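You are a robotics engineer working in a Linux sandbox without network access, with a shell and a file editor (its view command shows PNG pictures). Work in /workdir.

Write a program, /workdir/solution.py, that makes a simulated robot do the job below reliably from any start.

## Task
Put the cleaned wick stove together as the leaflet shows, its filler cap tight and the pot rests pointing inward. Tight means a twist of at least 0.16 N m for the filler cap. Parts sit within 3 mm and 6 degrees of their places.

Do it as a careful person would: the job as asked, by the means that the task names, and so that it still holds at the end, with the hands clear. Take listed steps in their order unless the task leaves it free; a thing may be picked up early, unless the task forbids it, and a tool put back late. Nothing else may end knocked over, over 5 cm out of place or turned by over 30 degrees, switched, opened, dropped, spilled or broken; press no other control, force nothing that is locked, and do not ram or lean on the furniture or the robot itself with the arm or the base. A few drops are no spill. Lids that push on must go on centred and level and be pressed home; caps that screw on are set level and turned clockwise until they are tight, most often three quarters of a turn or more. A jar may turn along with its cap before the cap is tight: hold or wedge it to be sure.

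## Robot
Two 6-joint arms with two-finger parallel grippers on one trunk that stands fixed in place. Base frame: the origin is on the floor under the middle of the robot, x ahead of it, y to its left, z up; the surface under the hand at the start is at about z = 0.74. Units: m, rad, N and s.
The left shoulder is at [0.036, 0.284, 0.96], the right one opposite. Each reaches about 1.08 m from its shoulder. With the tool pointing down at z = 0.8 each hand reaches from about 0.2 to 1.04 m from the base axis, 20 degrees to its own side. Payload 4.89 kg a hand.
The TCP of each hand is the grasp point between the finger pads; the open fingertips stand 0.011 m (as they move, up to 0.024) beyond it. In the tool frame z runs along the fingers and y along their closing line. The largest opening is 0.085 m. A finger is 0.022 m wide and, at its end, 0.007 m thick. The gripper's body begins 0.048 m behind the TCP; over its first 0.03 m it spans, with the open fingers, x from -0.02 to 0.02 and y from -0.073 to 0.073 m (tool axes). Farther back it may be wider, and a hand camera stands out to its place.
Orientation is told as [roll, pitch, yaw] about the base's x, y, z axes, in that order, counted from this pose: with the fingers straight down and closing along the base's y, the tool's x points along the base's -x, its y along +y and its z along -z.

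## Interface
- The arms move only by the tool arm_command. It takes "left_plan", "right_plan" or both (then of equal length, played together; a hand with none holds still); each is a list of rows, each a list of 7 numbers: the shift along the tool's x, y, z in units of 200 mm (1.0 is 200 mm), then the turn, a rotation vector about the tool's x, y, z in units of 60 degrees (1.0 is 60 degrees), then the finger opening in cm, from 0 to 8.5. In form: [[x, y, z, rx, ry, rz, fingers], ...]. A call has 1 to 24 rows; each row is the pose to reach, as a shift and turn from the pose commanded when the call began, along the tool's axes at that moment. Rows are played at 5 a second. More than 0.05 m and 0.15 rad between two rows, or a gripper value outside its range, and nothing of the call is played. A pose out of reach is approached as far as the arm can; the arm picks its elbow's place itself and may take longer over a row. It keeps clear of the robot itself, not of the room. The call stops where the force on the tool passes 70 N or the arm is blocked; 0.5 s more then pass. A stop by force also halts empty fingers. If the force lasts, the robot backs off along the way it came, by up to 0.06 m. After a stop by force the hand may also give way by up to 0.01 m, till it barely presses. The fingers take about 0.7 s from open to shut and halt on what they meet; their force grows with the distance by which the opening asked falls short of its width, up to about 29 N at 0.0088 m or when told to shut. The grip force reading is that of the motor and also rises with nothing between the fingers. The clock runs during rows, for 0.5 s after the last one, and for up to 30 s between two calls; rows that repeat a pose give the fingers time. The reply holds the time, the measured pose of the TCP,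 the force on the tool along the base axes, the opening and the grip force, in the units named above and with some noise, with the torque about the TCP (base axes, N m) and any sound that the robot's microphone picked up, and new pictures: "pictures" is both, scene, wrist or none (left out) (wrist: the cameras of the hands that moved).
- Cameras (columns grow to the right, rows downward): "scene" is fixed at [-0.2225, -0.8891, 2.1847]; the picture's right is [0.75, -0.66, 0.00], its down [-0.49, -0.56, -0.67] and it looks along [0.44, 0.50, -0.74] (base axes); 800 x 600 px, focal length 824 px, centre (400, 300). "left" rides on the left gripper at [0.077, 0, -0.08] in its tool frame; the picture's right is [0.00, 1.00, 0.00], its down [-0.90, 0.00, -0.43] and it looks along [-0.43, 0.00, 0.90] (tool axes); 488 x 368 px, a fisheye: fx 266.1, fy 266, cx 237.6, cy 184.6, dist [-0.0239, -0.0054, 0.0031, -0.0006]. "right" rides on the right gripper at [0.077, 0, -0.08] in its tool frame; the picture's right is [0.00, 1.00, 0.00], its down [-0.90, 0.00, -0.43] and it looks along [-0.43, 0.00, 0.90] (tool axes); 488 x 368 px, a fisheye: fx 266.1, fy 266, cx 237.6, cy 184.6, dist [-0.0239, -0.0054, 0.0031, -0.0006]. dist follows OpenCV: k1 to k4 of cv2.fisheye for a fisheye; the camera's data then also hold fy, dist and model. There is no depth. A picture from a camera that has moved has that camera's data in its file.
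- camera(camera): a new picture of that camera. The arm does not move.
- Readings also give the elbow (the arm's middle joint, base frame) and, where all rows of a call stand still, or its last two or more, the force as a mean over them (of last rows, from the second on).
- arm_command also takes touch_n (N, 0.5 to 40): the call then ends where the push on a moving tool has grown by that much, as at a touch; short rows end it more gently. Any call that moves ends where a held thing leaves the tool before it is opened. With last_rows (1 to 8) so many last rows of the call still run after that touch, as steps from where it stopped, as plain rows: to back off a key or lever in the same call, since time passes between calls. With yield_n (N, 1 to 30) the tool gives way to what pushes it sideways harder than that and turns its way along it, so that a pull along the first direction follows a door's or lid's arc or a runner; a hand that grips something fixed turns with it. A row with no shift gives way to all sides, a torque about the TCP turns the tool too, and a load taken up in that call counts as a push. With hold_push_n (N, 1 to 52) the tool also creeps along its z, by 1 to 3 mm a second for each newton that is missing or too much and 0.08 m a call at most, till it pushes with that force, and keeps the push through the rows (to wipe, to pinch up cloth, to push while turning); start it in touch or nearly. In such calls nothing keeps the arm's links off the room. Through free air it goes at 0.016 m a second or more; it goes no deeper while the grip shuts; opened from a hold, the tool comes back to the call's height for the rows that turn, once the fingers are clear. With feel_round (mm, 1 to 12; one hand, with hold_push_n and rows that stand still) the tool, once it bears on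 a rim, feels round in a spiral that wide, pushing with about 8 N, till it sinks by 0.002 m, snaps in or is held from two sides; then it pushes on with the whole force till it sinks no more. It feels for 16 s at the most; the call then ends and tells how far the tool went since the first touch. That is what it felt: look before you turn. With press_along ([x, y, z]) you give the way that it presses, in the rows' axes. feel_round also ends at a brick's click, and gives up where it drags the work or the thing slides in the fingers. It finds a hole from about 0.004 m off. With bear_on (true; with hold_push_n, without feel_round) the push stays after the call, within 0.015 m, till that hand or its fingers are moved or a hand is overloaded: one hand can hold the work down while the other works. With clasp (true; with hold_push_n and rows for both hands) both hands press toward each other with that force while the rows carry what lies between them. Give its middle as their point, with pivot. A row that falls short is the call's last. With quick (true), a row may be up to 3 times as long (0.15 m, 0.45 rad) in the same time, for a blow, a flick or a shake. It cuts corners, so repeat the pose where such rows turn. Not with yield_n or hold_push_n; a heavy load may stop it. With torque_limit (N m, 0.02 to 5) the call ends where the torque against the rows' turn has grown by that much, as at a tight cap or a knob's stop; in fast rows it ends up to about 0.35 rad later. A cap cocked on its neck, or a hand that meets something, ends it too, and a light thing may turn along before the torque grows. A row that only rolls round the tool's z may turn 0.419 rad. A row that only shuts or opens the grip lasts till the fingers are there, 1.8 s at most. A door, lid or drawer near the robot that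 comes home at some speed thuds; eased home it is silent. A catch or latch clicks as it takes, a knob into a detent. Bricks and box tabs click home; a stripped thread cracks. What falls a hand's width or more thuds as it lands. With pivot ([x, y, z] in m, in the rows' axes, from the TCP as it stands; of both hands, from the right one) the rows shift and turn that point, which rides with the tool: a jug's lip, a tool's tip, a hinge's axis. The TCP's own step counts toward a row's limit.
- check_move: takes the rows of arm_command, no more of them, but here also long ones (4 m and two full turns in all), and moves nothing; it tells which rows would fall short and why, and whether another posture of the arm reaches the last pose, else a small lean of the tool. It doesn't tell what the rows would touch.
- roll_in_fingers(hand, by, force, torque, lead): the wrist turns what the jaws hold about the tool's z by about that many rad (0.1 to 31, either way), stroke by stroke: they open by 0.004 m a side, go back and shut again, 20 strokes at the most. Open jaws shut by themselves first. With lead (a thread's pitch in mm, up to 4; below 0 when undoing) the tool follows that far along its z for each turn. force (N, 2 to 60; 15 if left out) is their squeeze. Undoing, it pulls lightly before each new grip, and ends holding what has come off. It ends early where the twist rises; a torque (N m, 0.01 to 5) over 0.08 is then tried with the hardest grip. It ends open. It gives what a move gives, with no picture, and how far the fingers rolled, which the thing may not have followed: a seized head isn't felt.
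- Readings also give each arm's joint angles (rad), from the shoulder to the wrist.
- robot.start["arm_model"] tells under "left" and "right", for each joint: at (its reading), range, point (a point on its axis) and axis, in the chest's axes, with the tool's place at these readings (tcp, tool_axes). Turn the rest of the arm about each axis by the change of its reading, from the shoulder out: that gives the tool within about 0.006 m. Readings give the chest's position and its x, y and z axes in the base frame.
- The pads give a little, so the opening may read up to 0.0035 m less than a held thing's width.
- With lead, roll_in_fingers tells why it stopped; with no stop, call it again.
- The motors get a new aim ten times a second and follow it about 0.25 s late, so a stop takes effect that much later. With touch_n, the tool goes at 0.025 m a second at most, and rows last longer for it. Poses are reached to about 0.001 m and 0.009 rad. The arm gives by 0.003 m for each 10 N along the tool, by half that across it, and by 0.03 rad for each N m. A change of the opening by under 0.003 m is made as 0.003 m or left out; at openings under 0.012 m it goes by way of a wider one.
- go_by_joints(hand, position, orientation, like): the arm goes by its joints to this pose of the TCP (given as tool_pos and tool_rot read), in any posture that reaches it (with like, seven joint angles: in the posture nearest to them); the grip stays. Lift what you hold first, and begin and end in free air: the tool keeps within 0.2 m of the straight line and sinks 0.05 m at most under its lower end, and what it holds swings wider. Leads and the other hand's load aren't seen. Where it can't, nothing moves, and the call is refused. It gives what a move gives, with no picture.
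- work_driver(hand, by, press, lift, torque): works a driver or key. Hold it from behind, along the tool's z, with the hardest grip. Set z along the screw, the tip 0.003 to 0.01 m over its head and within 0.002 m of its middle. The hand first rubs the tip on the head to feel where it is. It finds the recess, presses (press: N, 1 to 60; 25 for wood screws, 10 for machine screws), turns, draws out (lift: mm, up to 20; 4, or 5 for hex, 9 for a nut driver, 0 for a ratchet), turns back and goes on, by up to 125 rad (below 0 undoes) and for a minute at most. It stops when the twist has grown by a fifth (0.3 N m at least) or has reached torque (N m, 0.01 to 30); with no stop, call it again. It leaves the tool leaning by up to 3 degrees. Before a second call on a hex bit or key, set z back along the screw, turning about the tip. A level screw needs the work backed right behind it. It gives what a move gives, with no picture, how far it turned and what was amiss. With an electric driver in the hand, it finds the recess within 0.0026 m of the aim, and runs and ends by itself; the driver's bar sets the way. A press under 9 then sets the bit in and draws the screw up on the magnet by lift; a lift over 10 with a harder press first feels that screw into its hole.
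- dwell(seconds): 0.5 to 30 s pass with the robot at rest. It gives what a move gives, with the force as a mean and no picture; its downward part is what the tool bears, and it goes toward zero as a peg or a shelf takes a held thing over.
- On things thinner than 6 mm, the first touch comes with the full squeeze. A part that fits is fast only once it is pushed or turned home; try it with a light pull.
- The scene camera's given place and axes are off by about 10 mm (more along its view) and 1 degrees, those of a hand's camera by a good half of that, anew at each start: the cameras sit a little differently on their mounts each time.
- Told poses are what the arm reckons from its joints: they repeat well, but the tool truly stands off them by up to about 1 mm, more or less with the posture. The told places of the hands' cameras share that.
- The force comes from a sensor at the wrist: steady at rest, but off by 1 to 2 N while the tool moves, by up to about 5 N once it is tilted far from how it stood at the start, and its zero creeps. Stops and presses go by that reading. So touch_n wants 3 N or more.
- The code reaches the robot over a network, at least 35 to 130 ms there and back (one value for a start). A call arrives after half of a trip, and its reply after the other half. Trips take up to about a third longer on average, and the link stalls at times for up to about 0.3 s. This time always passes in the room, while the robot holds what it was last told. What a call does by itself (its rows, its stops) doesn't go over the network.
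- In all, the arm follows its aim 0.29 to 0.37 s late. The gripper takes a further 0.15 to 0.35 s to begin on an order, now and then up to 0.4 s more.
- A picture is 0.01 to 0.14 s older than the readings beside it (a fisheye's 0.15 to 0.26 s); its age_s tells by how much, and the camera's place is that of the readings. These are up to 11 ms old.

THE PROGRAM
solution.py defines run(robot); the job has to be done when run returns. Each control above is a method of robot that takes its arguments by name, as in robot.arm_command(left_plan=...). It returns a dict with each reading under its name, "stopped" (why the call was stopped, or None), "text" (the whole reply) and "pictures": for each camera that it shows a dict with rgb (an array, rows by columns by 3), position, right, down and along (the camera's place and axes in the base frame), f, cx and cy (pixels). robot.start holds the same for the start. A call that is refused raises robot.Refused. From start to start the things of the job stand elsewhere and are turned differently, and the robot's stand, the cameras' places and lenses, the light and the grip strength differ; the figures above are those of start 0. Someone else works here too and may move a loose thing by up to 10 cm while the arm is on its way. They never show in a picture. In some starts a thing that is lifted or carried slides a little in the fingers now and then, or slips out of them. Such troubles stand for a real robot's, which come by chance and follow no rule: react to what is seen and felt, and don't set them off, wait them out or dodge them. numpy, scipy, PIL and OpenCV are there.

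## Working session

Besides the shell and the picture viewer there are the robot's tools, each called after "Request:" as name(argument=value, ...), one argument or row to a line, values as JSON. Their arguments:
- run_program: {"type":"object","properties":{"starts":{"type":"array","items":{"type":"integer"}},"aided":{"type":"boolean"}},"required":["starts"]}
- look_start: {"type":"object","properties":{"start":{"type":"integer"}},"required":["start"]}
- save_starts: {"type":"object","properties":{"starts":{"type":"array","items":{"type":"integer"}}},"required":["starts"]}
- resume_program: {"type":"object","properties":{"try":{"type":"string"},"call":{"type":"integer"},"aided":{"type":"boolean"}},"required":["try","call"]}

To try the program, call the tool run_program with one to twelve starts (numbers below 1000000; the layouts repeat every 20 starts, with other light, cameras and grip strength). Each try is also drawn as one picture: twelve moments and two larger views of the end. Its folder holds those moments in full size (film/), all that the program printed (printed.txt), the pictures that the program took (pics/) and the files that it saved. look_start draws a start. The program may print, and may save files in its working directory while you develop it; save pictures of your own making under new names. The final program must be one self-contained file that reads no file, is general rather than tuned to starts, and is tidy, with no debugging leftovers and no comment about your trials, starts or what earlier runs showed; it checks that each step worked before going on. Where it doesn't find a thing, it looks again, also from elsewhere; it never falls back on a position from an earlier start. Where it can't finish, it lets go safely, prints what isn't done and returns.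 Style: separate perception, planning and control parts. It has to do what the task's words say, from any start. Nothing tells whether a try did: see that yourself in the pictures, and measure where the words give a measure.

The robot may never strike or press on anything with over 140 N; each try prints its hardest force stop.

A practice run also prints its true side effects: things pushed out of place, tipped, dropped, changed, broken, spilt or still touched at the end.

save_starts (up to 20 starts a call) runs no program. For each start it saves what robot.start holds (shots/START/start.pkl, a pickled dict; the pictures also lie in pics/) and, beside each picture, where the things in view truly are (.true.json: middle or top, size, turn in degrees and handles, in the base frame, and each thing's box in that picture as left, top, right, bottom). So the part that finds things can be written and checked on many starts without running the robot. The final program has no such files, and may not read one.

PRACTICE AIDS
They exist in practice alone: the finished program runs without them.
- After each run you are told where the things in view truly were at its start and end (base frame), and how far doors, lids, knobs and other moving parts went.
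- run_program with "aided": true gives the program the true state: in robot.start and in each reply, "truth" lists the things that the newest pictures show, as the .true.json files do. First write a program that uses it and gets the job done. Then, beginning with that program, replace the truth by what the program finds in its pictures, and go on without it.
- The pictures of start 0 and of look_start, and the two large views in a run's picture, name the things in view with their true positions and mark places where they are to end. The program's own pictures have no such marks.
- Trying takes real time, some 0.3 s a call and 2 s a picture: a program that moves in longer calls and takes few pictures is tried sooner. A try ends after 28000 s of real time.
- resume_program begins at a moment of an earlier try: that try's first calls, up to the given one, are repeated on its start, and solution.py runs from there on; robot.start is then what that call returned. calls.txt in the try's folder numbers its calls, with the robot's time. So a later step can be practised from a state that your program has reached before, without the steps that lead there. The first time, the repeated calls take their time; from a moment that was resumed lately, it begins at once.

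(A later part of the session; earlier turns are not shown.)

Request:
run_program(
  starts=[3],
  aided=true,
)

```text
start 3: the program ran to its end; ended at 49 s after 44 calls; force stops 0; side effects: none; picture: runs/003_start3/film.png
truly, at the start (base frame, m): stove tank middle [0.612, 0.088, 0.842], turned -88.0 degrees; small burner sleeve middle [0.533, -0.12, 0.784], turned 180.0 degrees; large burner sleeve middle [0.665, -0.138, 0.784], turned 180.0 degrees; flame spreader middle [0.354, -0.147, 0.753], turned 68.0 degrees; heat shield middle [0.66, -0.282, 0.783], turned 180.0 degrees; top plate middle [0.622, 0.42, 0.752], turned -83.0 degrees; pot rest middle [0.533, 0.281, 0.757], turned -1.0 degrees; pot rest middle [0.615, 0.279, 0.757], turned -1.0 degrees; pot rest middle [0.697, 0.277, 0.757], turned -1.0 degrees; filler cap middle [0.525, -0.325, 0.752], turned 180.0 degrees; orange tray middle [0.615, -0.22, 0.747], turned -90.0 degrees; brown tray middle [0.619, 0.387, 0.747], turned -91.0 degrees; stove leaflet middle [0.901, 0.338, 0.873], turned -85.0 degrees
truly, at the end (base frame, m): stove tank middle [0.612, 0.088, 0.842], turned -88.0 degrees; small burner sleeve middle [0.533, -0.12, 0.784], turned 180.0 degrees; large burner sleeve middle [0.665, -0.138, 0.784], turned 180.0 degrees; flame spreader middle [0.354, -0.147, 0.753], turned 68.0 degrees; heat shield middle [0.66, -0.282, 0.783], turned 180.0 degrees; top plate middle [0.622, 0.42, 0.752], turned -83.0 degrees; pot rest middle [0.533, 0.281, 0.757], turned -1.0 degrees; pot rest middle [0.615, 0.279, 0.757], turned -1.0 degrees; pot rest middle [0.697, 0.277, 0.757], turned -1.0 degrees; filler cap middle [0.525, -0.325, 0.752], turned 180.0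 degrees; brown tray middle [0.619, 0.387, 0.747], turned -91.0 degrees; orange tray middle [0.615, -0.22, 0.747], turned -90.0 degrees; stove leaflet middle [0.901, 0.338, 0.873], turned -85.0 degrees
leaf0 [0.71081757 0.33       1.03303826] None None
t: 2.2
left_tool_pos: [0.7096, 0.3303, 1.0329]
left_tool_rot: [0.004, -0.744, -0.004]
left_wrist_force: [1.4, 0.1, 1.4]
left_mean force: [1.72, 0.08, 2.24]
left_ft_torque: [0.09, 0.22, -0.04]
left_grip_width: 0.0853
left_grasp_force: 0.1
left_joint angles: [-0.091, 0.204, 0.0, 2.002, 2.948, 1.51, -0.07]
left_elbow: [0.147, 0.4211, 1.3761]
right_tool_pos: [0.5196, -0.209, 1.0531]
right_tool_rot: [0.0, 0.0, 0.0]
right_wrist_force: [0.4, 0.0, -0.3]
right_mean force: [0.19, -0.14, -0.2]
right_ft_torque: [0.0, 0.07, -0.03]
right_grip_width: 0.0853
right_grasp_force: 0.1
right_joint angles: [0.162, 0.014, 0.0, 1.787, 1.801, 1.571, 0.162]
right_elbow: [0.0649, -0.4119, 1.3851]
left joints allow a turn about the tool's z of: [2.967, -3.142]
chest position: [0.0002, -0.0001, 0.9601]
chest axes: [[1.0, 0.0, 0.0], [0.0, 1.0, 0.0], [0.0, 0.0, 1.0]]
leaf1 [0.81099303 0.44       0.99690998] None None
leaf2 [0.81099303 0.33       0.99690998] None None
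leaf3 [0.81099303 0.23       0.99690998] None None
leaf4 [0.81099303 0.23       0.92690998] None None
leaf5 [0.81099303 0.33       0.92690998] None None
leaf6 [0.81099303 0.44       0.92690998] None None
plate0 [0.62 0.42 0.9 ] None None
plate1 [0.6  0.42 0.8 ] None None
rest0 [0.6  0.29 0.81] None None
rest1 [0.615 0.3   0.81 ] None None
tank0 [0.58  0.088 1.02 ] None None
tank1 [0.6   0.088 0.92 ] None None
tank2 [0.51  0.088 0.86 ] None None
tank3 [0.44099303 0.088      0.91690998] None None
tray0 [ 0.58 -0.2   0.9 ] None None
cap0 [ 0.525 -0.325  0.8  ] None None
spr0 [ 0.354 -0.147  0.8  ] None None
```

```bash
cd /workdir; ls -R runs/003_start3 | head -80; cat runs/003_start3/calls.txt | head -20; python3 - <<'E'
import pickle,numpy as np,cv2
from PIL import Image
s=pickle.load(open('runs/003_start3/shots.pkl','rb'))
def up(n,k=2,rot=False):
    im=s[n]['pic']['rgb']
    if rot: im=im[::-1,::-1]
    return cv2.resize(np.ascontiguousarray(im),None,fx=k,fy=k,interpolation=cv2.INTER_CUBIC)
Image.fromarray(up('leaf0',3,True)).save('tmp/a.png')
Image.fromarray(np.vstack([np.hstack([up(n,2,True) for n in r]) for r in [['leaf1','leaf3'],['leaf6','leaf4']]])).save('tmp/b.png')
E
```

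```text
runs/003_start3:
calls.txt
film
film.png
pics
printed.txt
shots.pkl
solution.py

runs/003_start3/film:
00_0s.png
01_6s.png
02_12s.png
03_12s.png
04_18s.png
05_24s.png
06_30s.png
07_36s.png
08_42s.png
09_42s.png
10_47s.png
11_49s.png

runs/003_start3/pics:
000_left.json
000_left.png
000_right.json
000_right.png
000_scene.json
000_scene.png
002_left.json
002_left.png
004_left.json
004_left.png
007_left.json
007_left.png
009_left.json
009_left.png
011_left.json
011_left.png
013_left.json
013_left.png
016_left.json
016_left.png
019_left.json
019_left.png
022_left.json
022_left.png
024_left.json
024_left.png
028_left.json
028_left.png
032_right.json
032_right.png
034_right.json
034_right.png
037_right.json
037_right.png
040_right.json
040_right.png
045_right.json
045_right.png
047_right.json
047_right.png
051_right.json
051_right.png
1 2.2 s arm_command
2 2.3 s camera
3 4.1 s arm_command
4 4.2 s camera
5 5.8 s arm_command
6 5.9 s camera
7 7.5 s arm_command
8 7.5 s camera
9 9.0 s arm_command
10 9.0 s camera
11 10.7 s arm_command
12 10.7 s camera
13 12.3 s arm_command
14 12.4 s camera
15 14.0 s arm_command
16 16.3 s arm_command
17 16.3 s camera
18 17.9 s arm_command
19 18.0 s camera
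20 19.6 s arm_command
```

View /workdir/tmp/a.png

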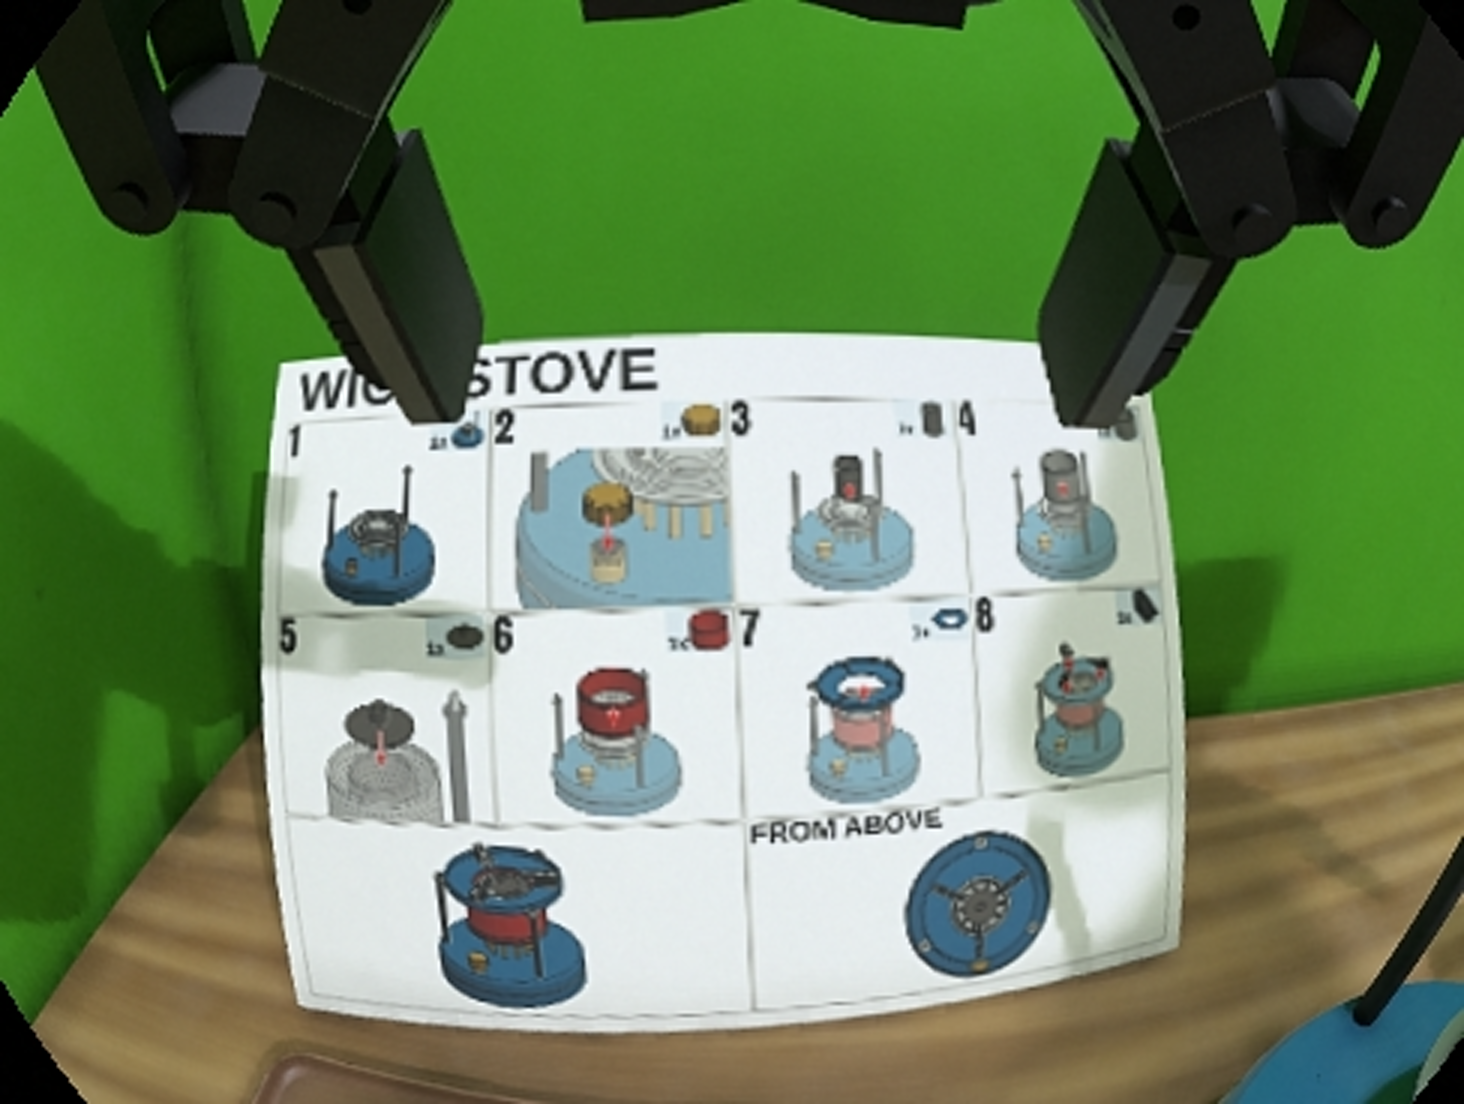

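View /workdir/tmp/b.png

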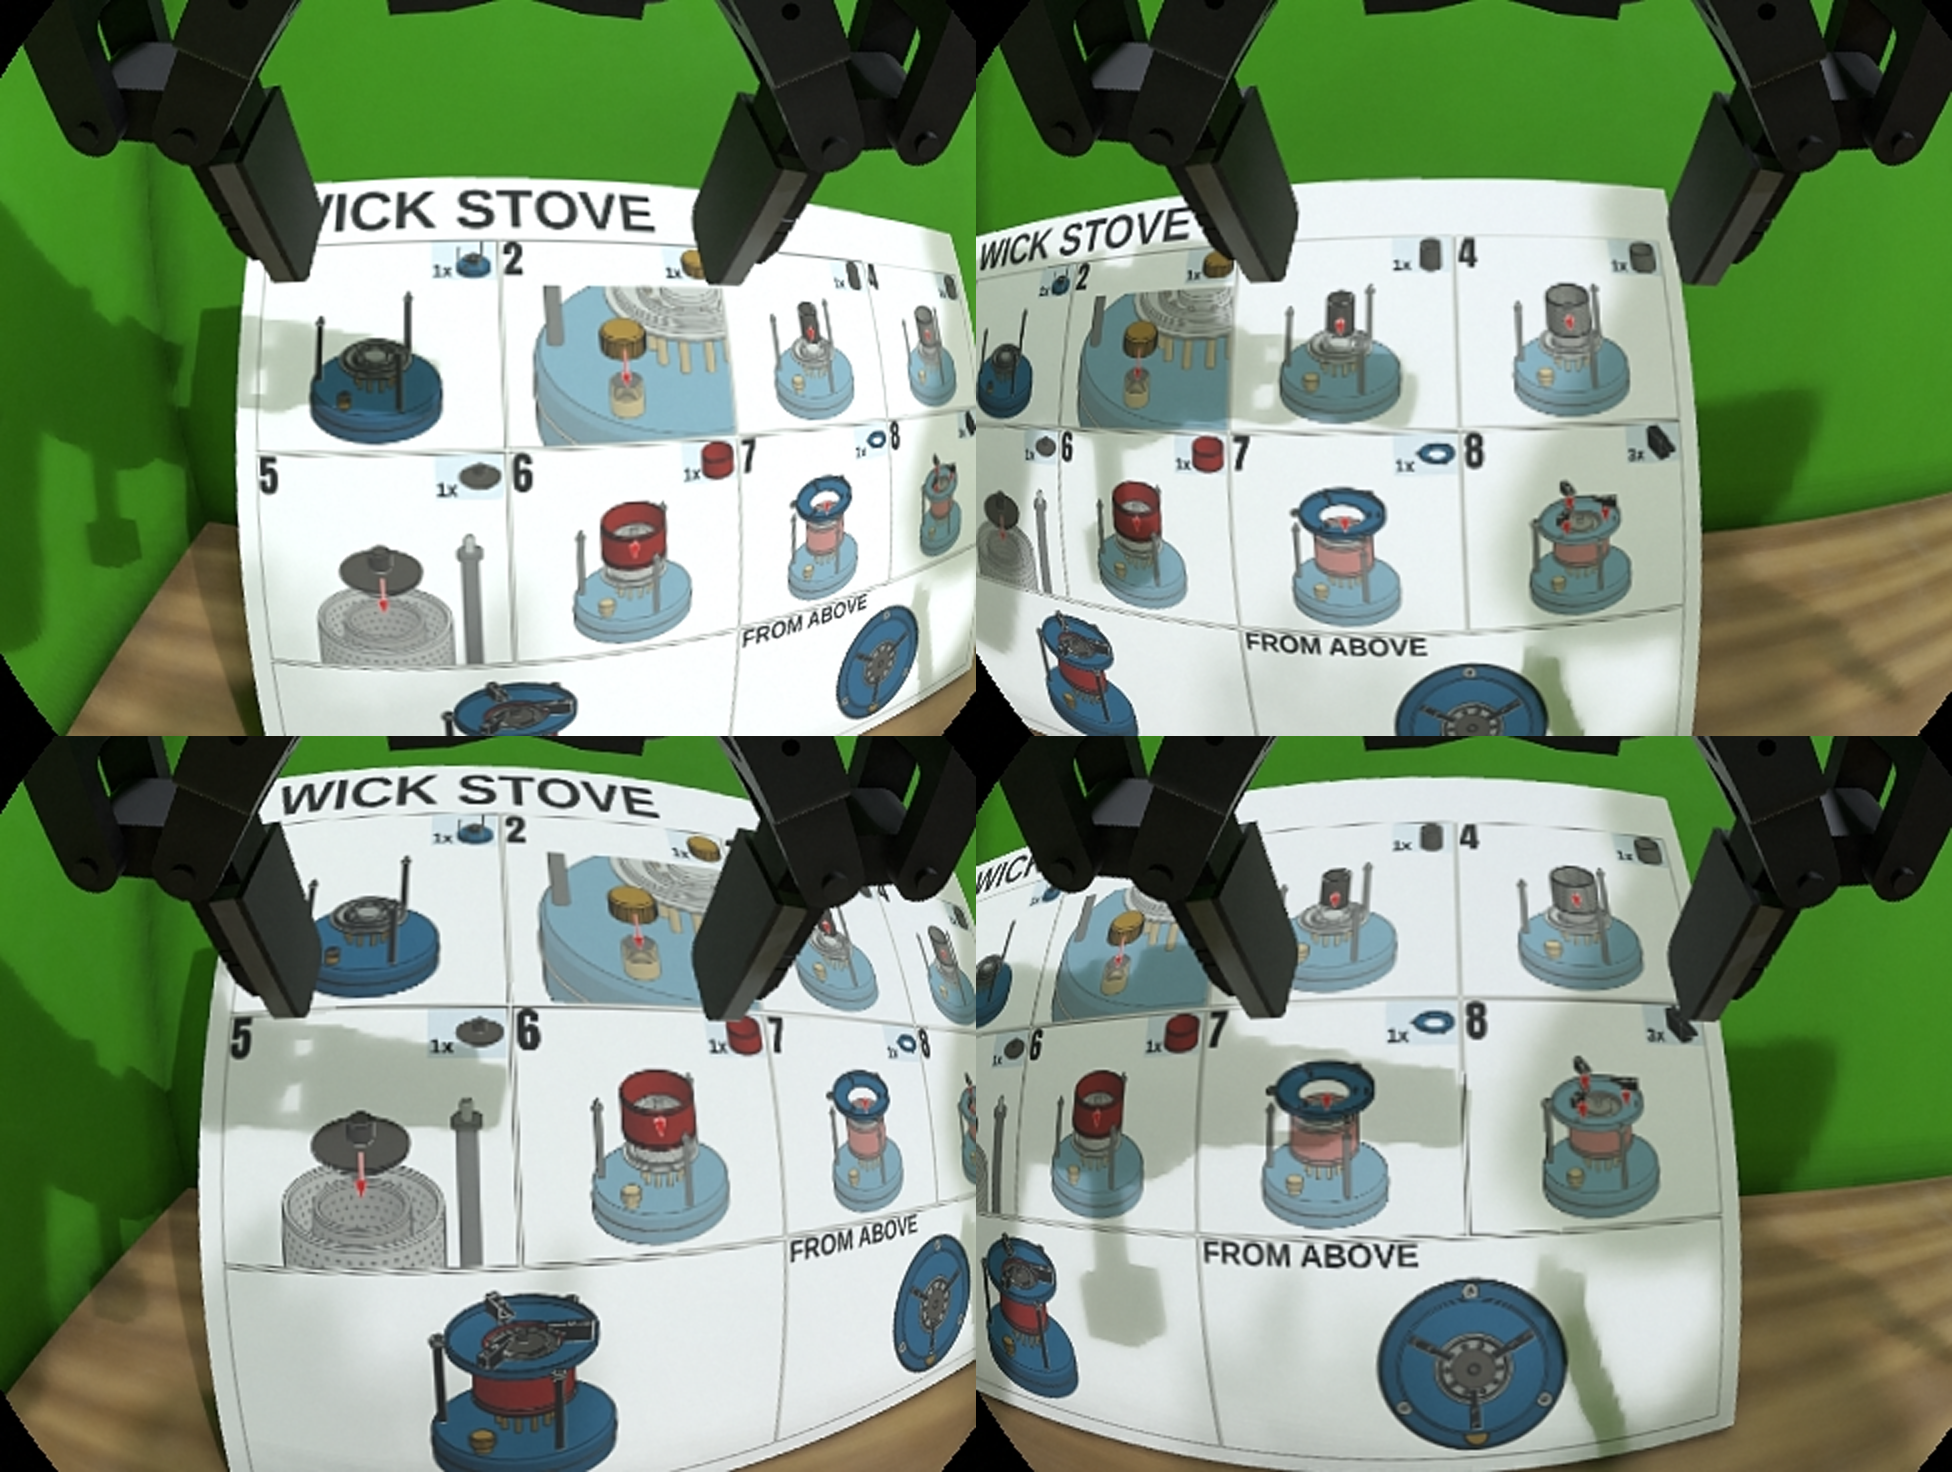

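View /workdir/runs/003_start3/film.png

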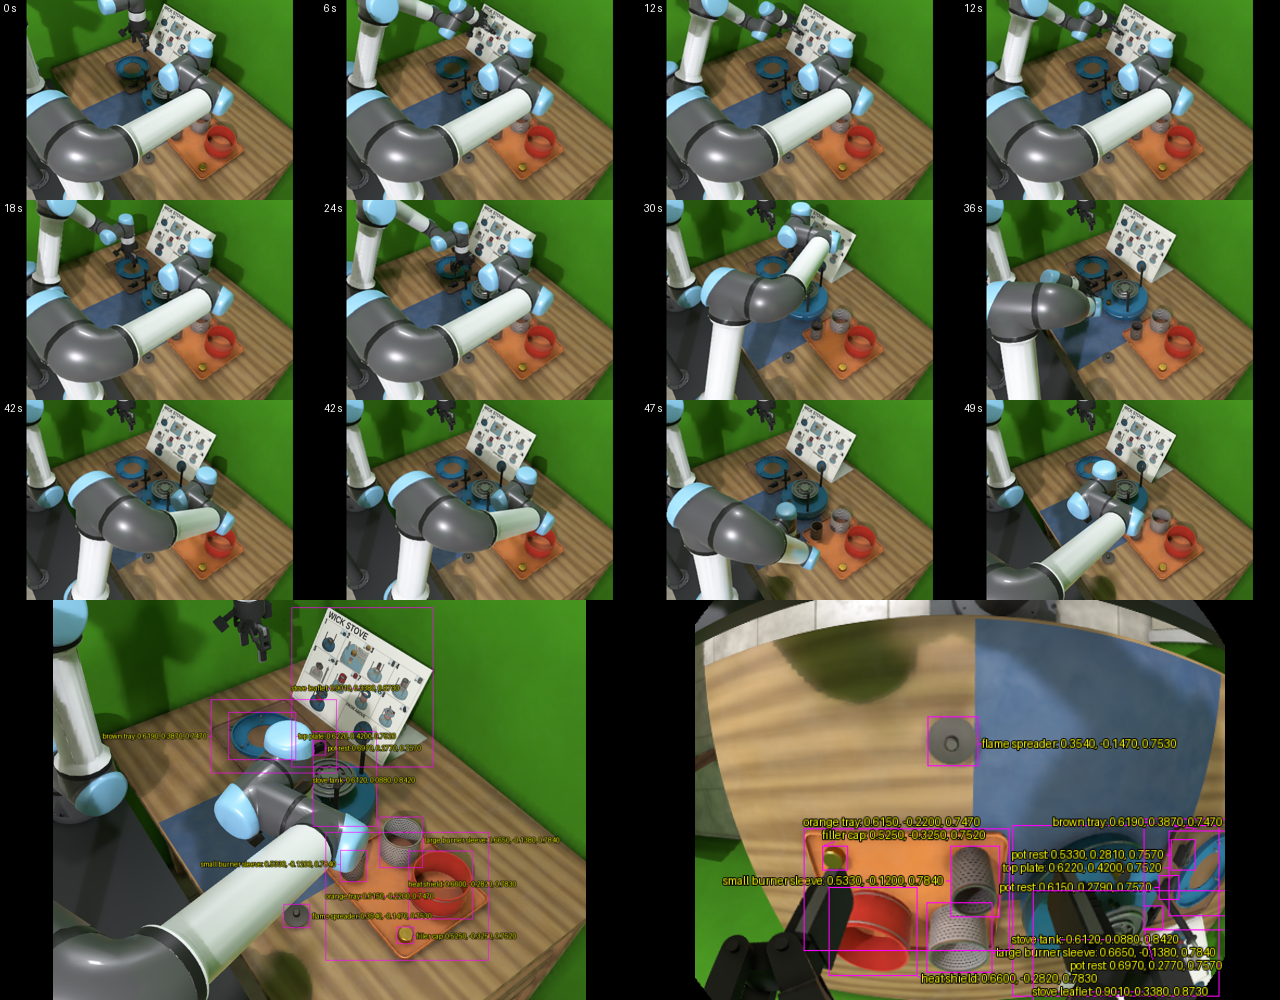

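```bash
cd /workdir; cat > tmp/show.py <<'E'
import pickle,numpy as np,cv2,sys
from PIL import Image
def load(p): return pickle.load(open(p,'rb'))
def up(im,k=2,rot=False,gam=1.0):
    if rot: im=im[::-1,::-1]
    im=cv2.resize(np.ascontiguousarray(im),None,fx=k,fy=k,interpolation=cv2.INTER_CUBIC)
    if gam!=1: im=(255*(im/255.)**gam).astype(np.uint8)
    return im
def grid(ims,cols,path):
    ims=list(ims)
    h=max(i.shape[0] for i in ims); w=max(i.shape[1] for i in ims)
    ims=[np.pad(i if i.ndim==3 else np.dstack([i]*3),((0,h-i.shape[0]),(0,w-i.shape[1]),(0,0))) for i in ims]
    while len(ims)%cols: ims.append(np.zeros_like(ims[0]))
    Image.fromarray(np.vstack([np.hstack(ims[i:i+cols]) for i in range(0,len(ims),cols)])).save(path)
E
python3 - <<'E'
import sys; sys.path.insert(0,'tmp')
from show import *
s=load('runs/003_start3/shots.pkl')
grid([up(s[n]['pic']['rgb'],2,True,0.7) for n in ['plate0','plate1','rest0','rest1']],2,'tmp/a.png')
grid([up(s[n]['pic']['rgb'],2,True,0.7) for n in ['tank0','tank1','tank2','tank3']],2,'tmp/b.png')
grid([up(s[n]['pic']['rgb'],2,True,0.7) for n in ['tray0','cap0','spr0']],2,'tmp/c.png')
E
```

```text
(no output)
```

View /workdir/tmp/a.png

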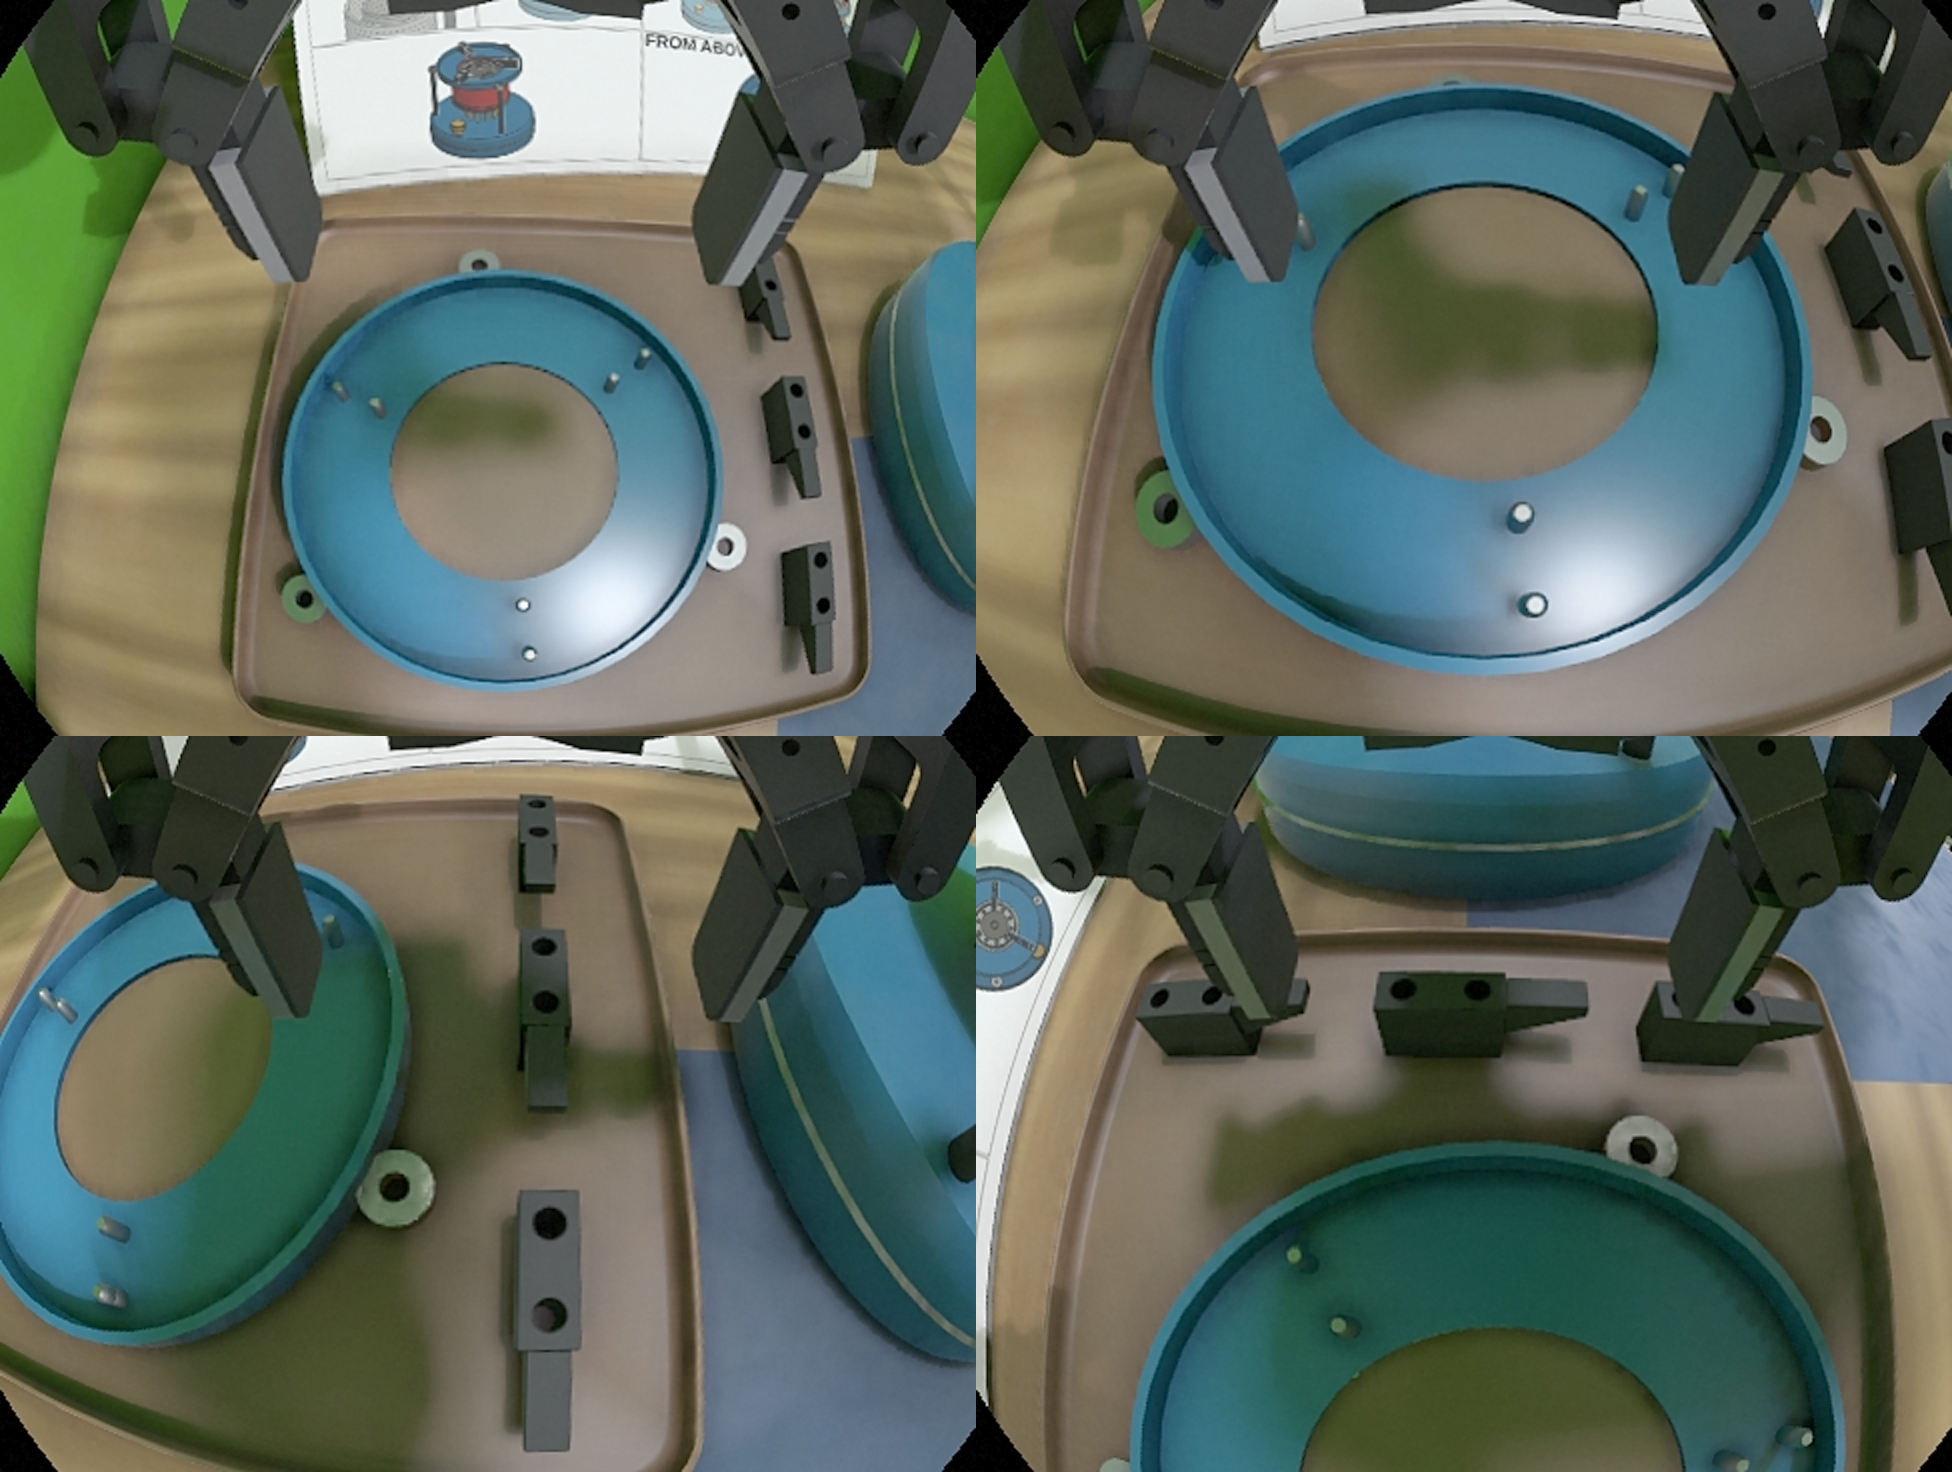

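View /workdir/tmp/b.png

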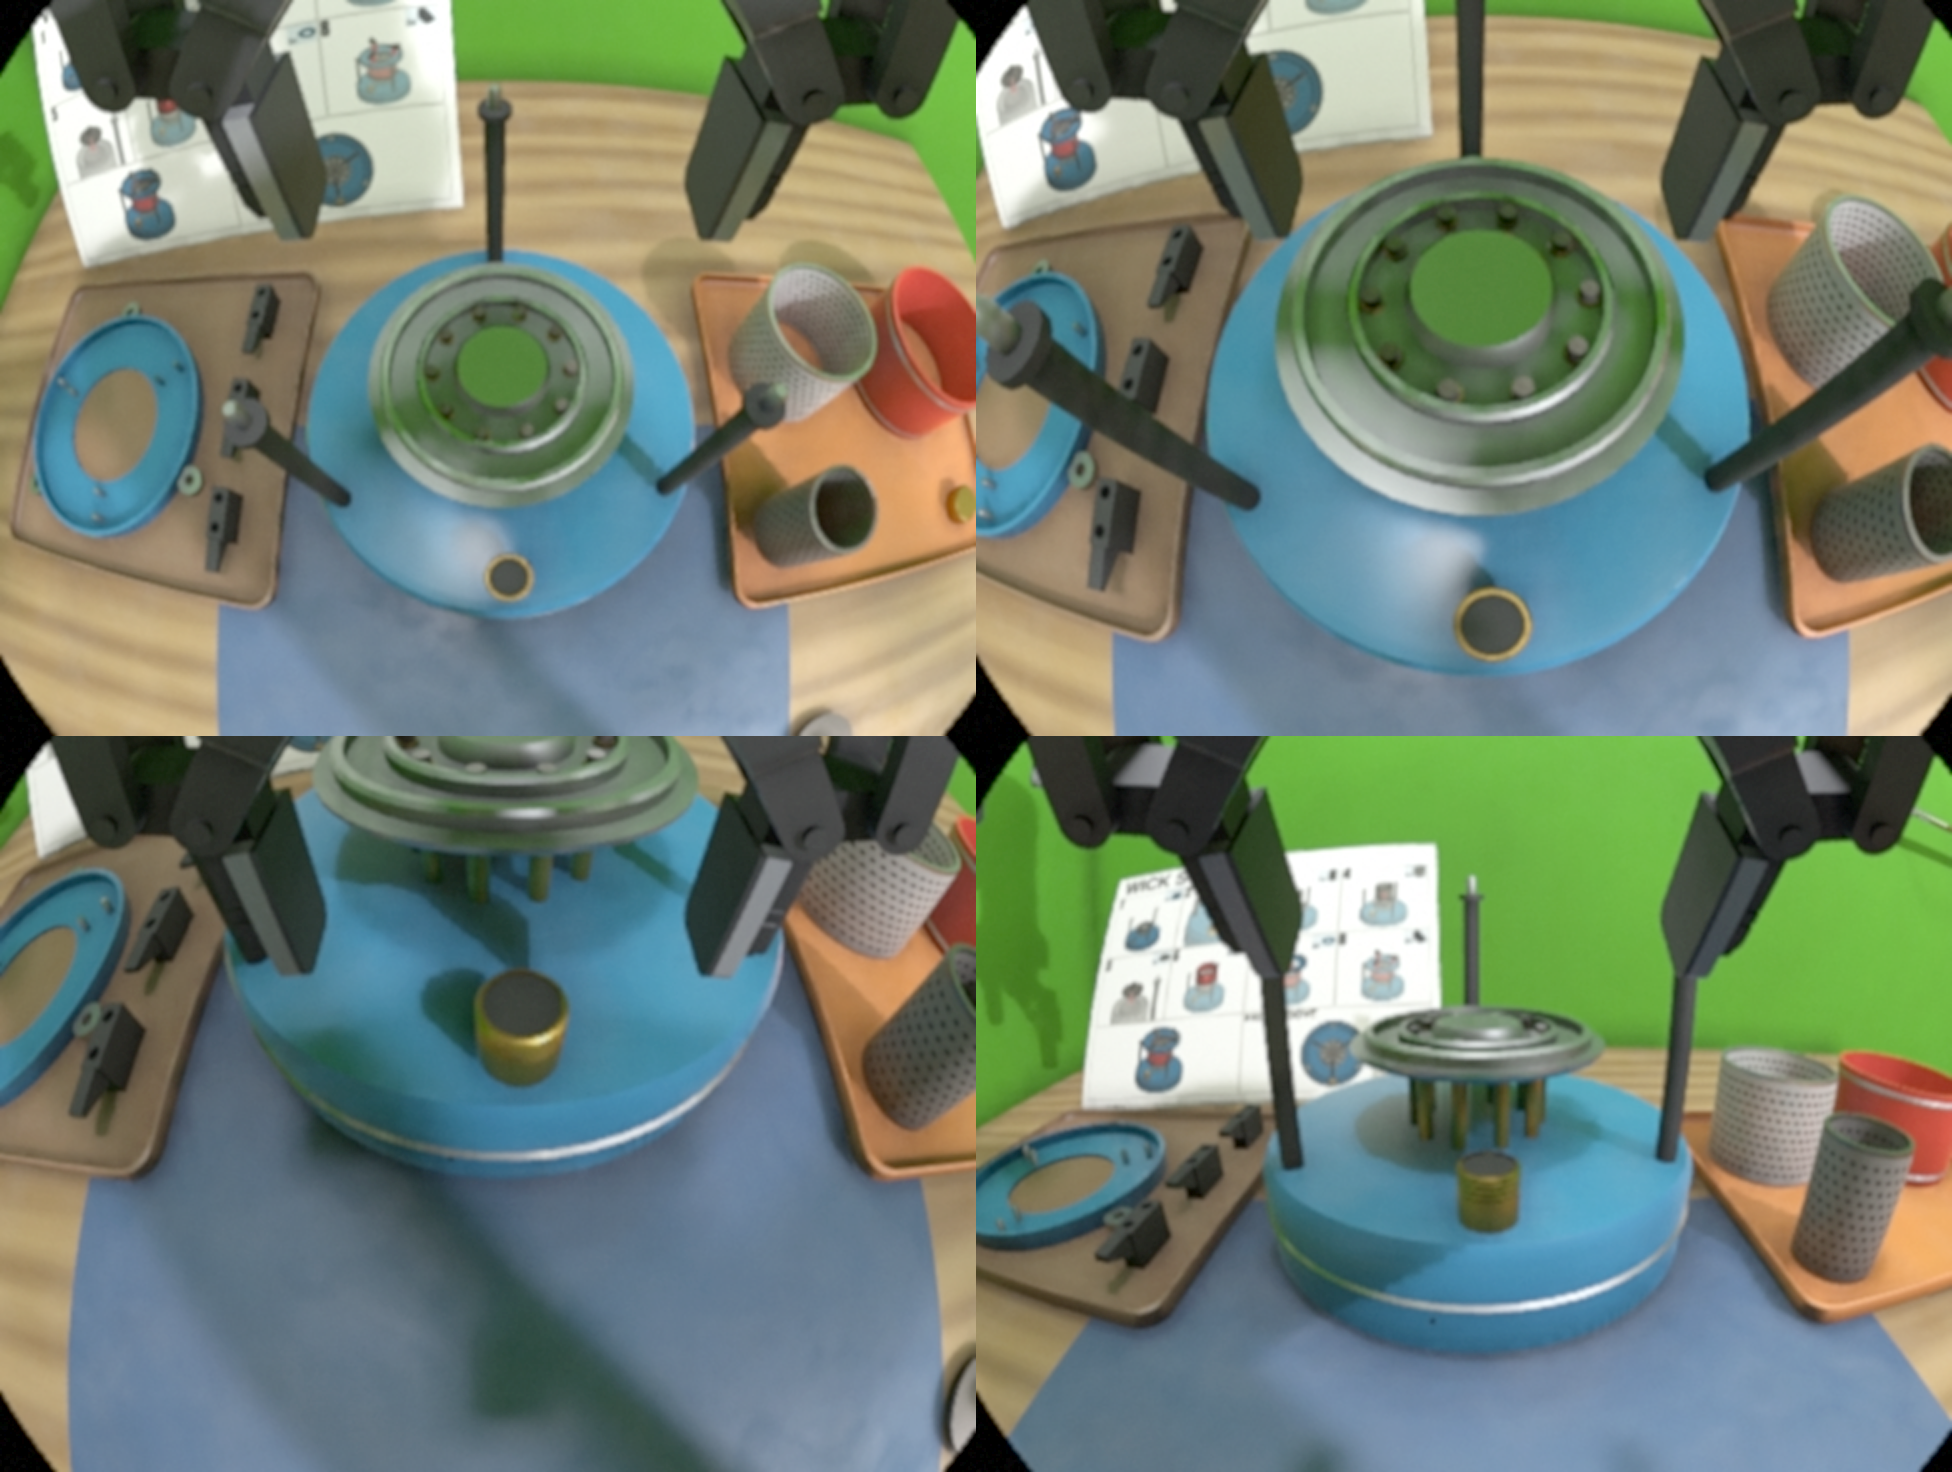

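View /workdir/tmp/c.png

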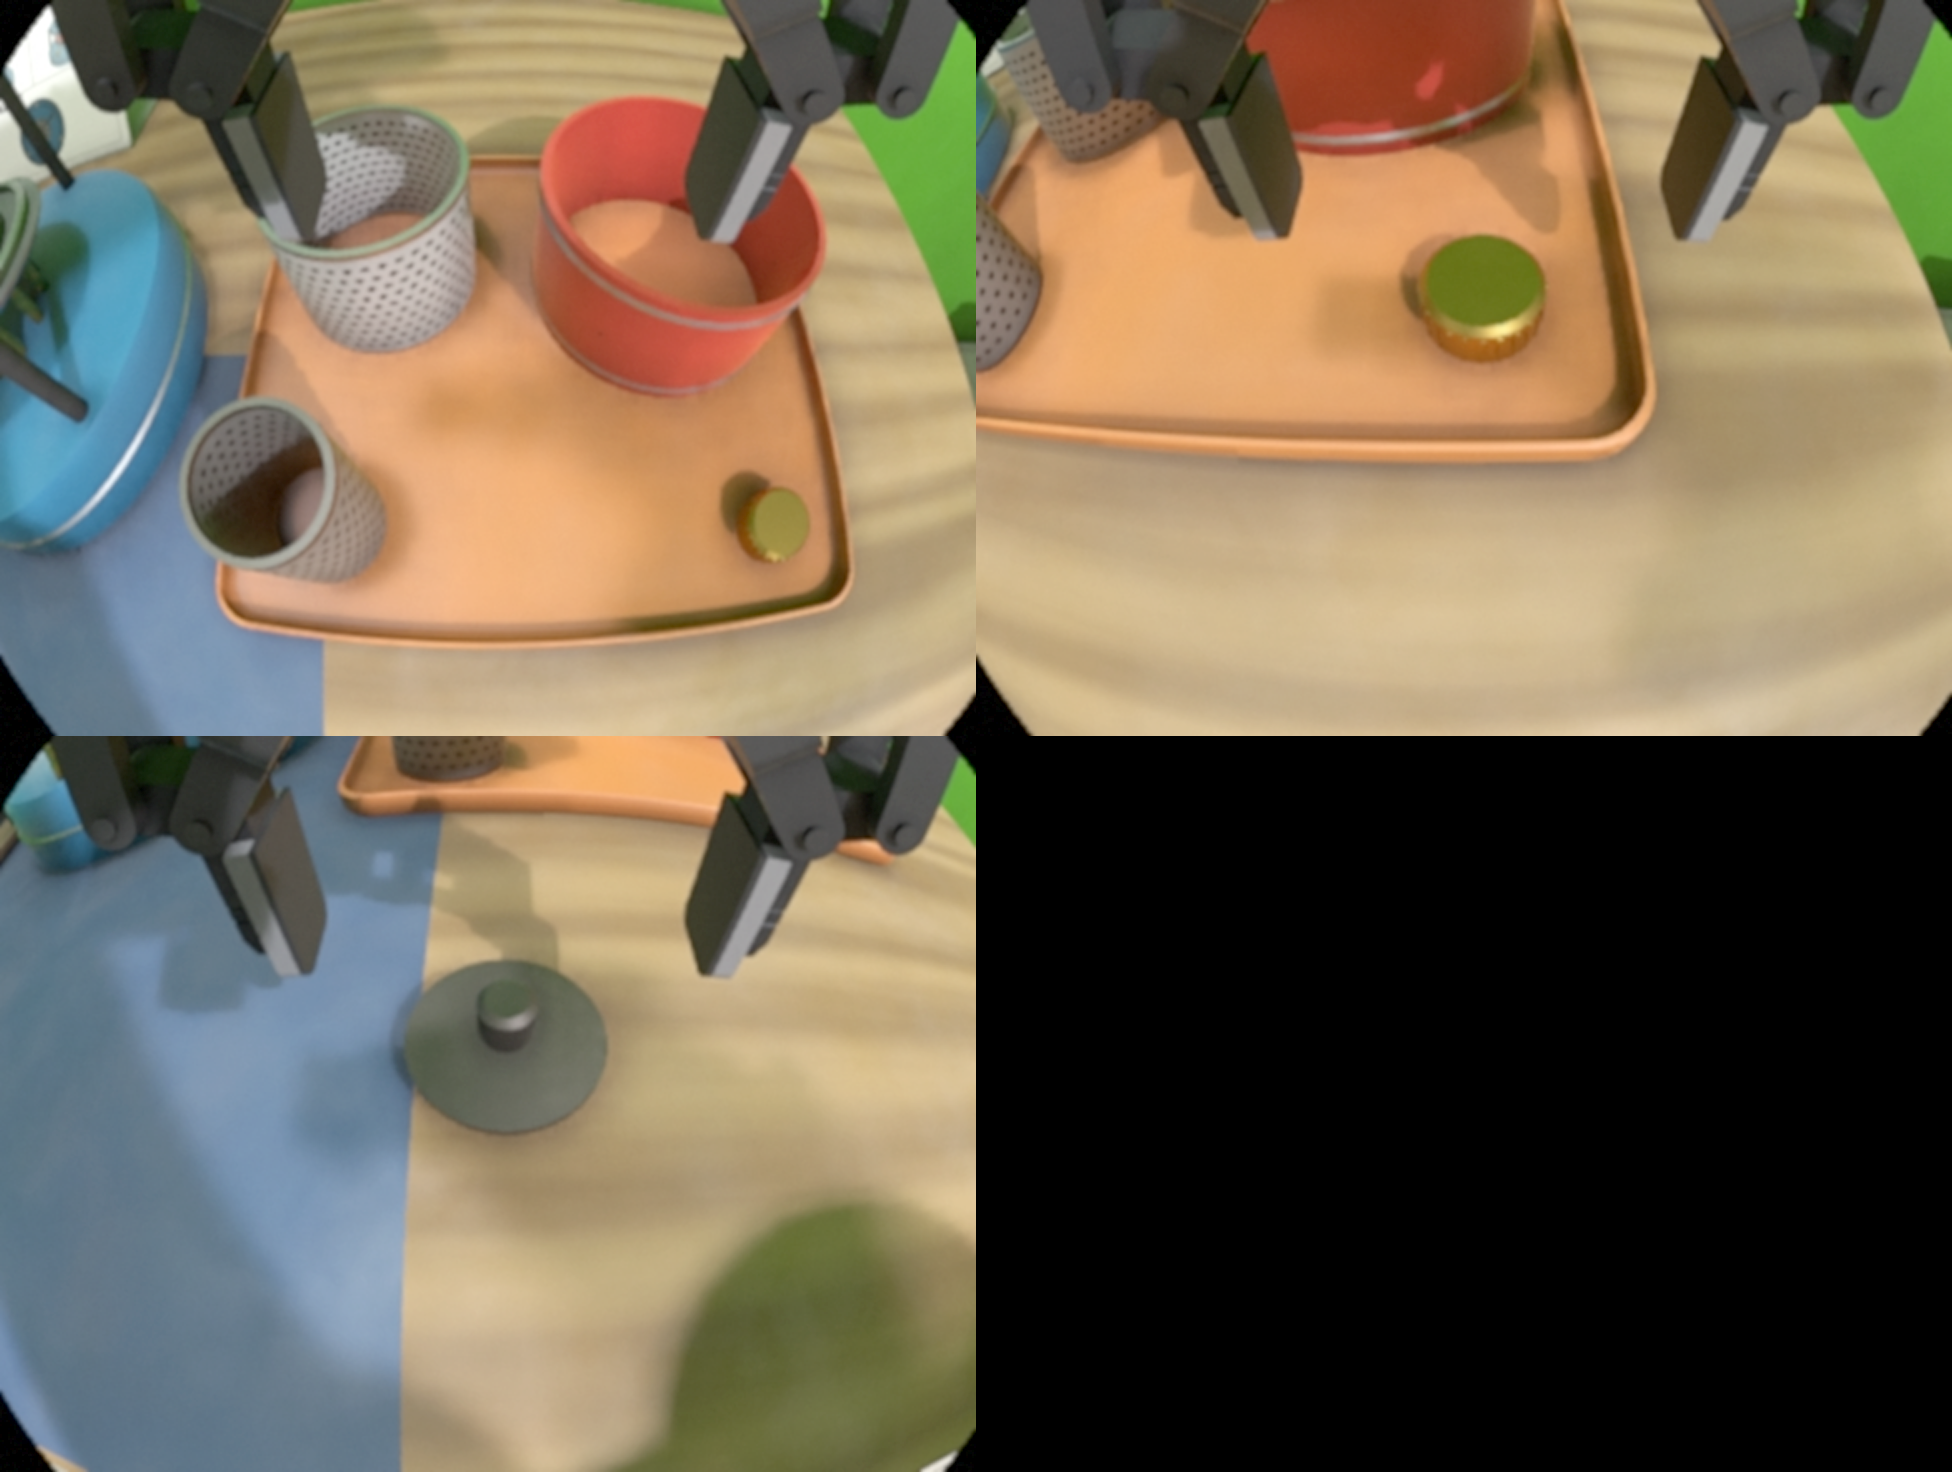

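```bash
cd /workdir; python3 - <<'E'
import sys; sys.path.insert(0,'tmp')
from show import *
ims=[]
for s in range(0,20,2):
    d=load(f'shots/{s}/start.pkl')
    for c in ['left','right']:
        ims.append(up(d['pictures'][c]['rgb'],0.8,True))
grid(ims,4,'tmp/a.png')
for s in range(20):
    d=load(f'shots/{s}/start.pkl')
    print(s,[(d['pictures'][c]['f'],d['pictures'][c]['fy'],d['pictures'][c]['cx'],d['pictures'][c]['cy'],d['pictures'][c]['dist'][0]) for c in ['left','right']])
E
```

```text
0 [(266.1, 266.0, 237.6, 184.6, np.float64(-0.0239)), (266.1, 266.0, 237.6, 184.6, np.float64(-0.0239))]
1 [(266.1, 266.0, 237.6, 184.6, np.float64(-0.0239)), (266.1, 266.0, 237.6, 184.6, np.float64(-0.0239))]
2 [(266.1, 266.0, 237.6, 184.6, np.float64(-0.0239)), (266.1, 266.0, 237.6, 184.6, np.float64(-0.0239))]
3 [(266.1, 266.0, 237.6, 184.6, np.float64(-0.0239)), (266.1, 266.0, 237.6, 184.6, np.float64(-0.0239))]
4 [(266.1, 266.0, 237.6, 184.6, np.float64(-0.0239)), (266.1, 266.0, 237.6, 184.6, np.float64(-0.0239))]
5 [(266.1, 266.0, 237.6, 184.6, np.float64(-0.0239)), (266.1, 266.0, 237.6, 184.6, np.float64(-0.0239))]
6 [(266.1, 266.0, 237.6, 184.6, np.float64(-0.0239)), (266.1, 266.0, 237.6, 184.6, np.float64(-0.0239))]
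7 [(266.1, 266.0, 237.6, 184.6, np.float64(-0.0239)), (266.1, 266.0, 237.6, 184.6, np.float64(-0.0239))]
8 [(266.1, 266.0, 237.6, 184.6, np.float64(-0.0239)), (266.1, 266.0, 237.6, 184.6, np.float64(-0.0239))]
9 [(266.1, 266.0, 237.6, 184.6, np.float64(-0.0239)), (266.1, 266.0, 237.6, 184.6, np.float64(-0.0239))]
10 [(266.1, 266.0, 237.6, 184.6, np.float64(-0.0239)), (266.1, 266.0, 237.6, 184.6, np.float64(-0.0239))]
11 [(266.1, 266.0, 237.6, 184.6, np.float64(-0.0239)), (266.1, 266.0, 237.6, 184.6, np.float64(-0.0239))]
12 [(266.1, 266.0, 237.6, 184.6, np.float64(-0.0239)), (266.1, 266.0, 237.6, 184.6, np.float64(-0.0239))]
13 [(266.1, 266.0, 237.6, 184.6, np.float64(-0.0239)), (266.1, 266.0, 237.6, 184.6, np.float64(-0.0239))]
14 [(266.1, 266.0, 237.6, 184.6, np.float64(-0.0239)), (266.1, 266.0, 237.6, 184.6, np.float64(-0.0239))]
15 [(266.1, 266.0, 237.6, 184.6, np.float64(-0.0239)), (266.1, 266.0, 237.6, 184.6, np.float64(-0.0239))]
16 [(266.1, 266.0, 237.6, 184.6, np.float64(-0.0239)), (266.1, 266.0, 237.6, 184.6, np.float64(-0.0239))]
17 [(266.1, 266.0, 237.6, 184.6, np.float64(-0.0239)), (266.1, 266.0, 237.6, 184.6, np.float64(-0.0239))]
18 [(266.1, 266.0, 237.6, 184.6, np.float64(-0.0239)), (266.1, 266.0, 237.6, 184.6, np.float64(-0.0239))]
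19 [(266.1, 266.0, 237.6, 184.6, np.float64(-0.0239)), (266.1, 266.0, 237.6, 184.6, np.float64(-0.0239))]
```

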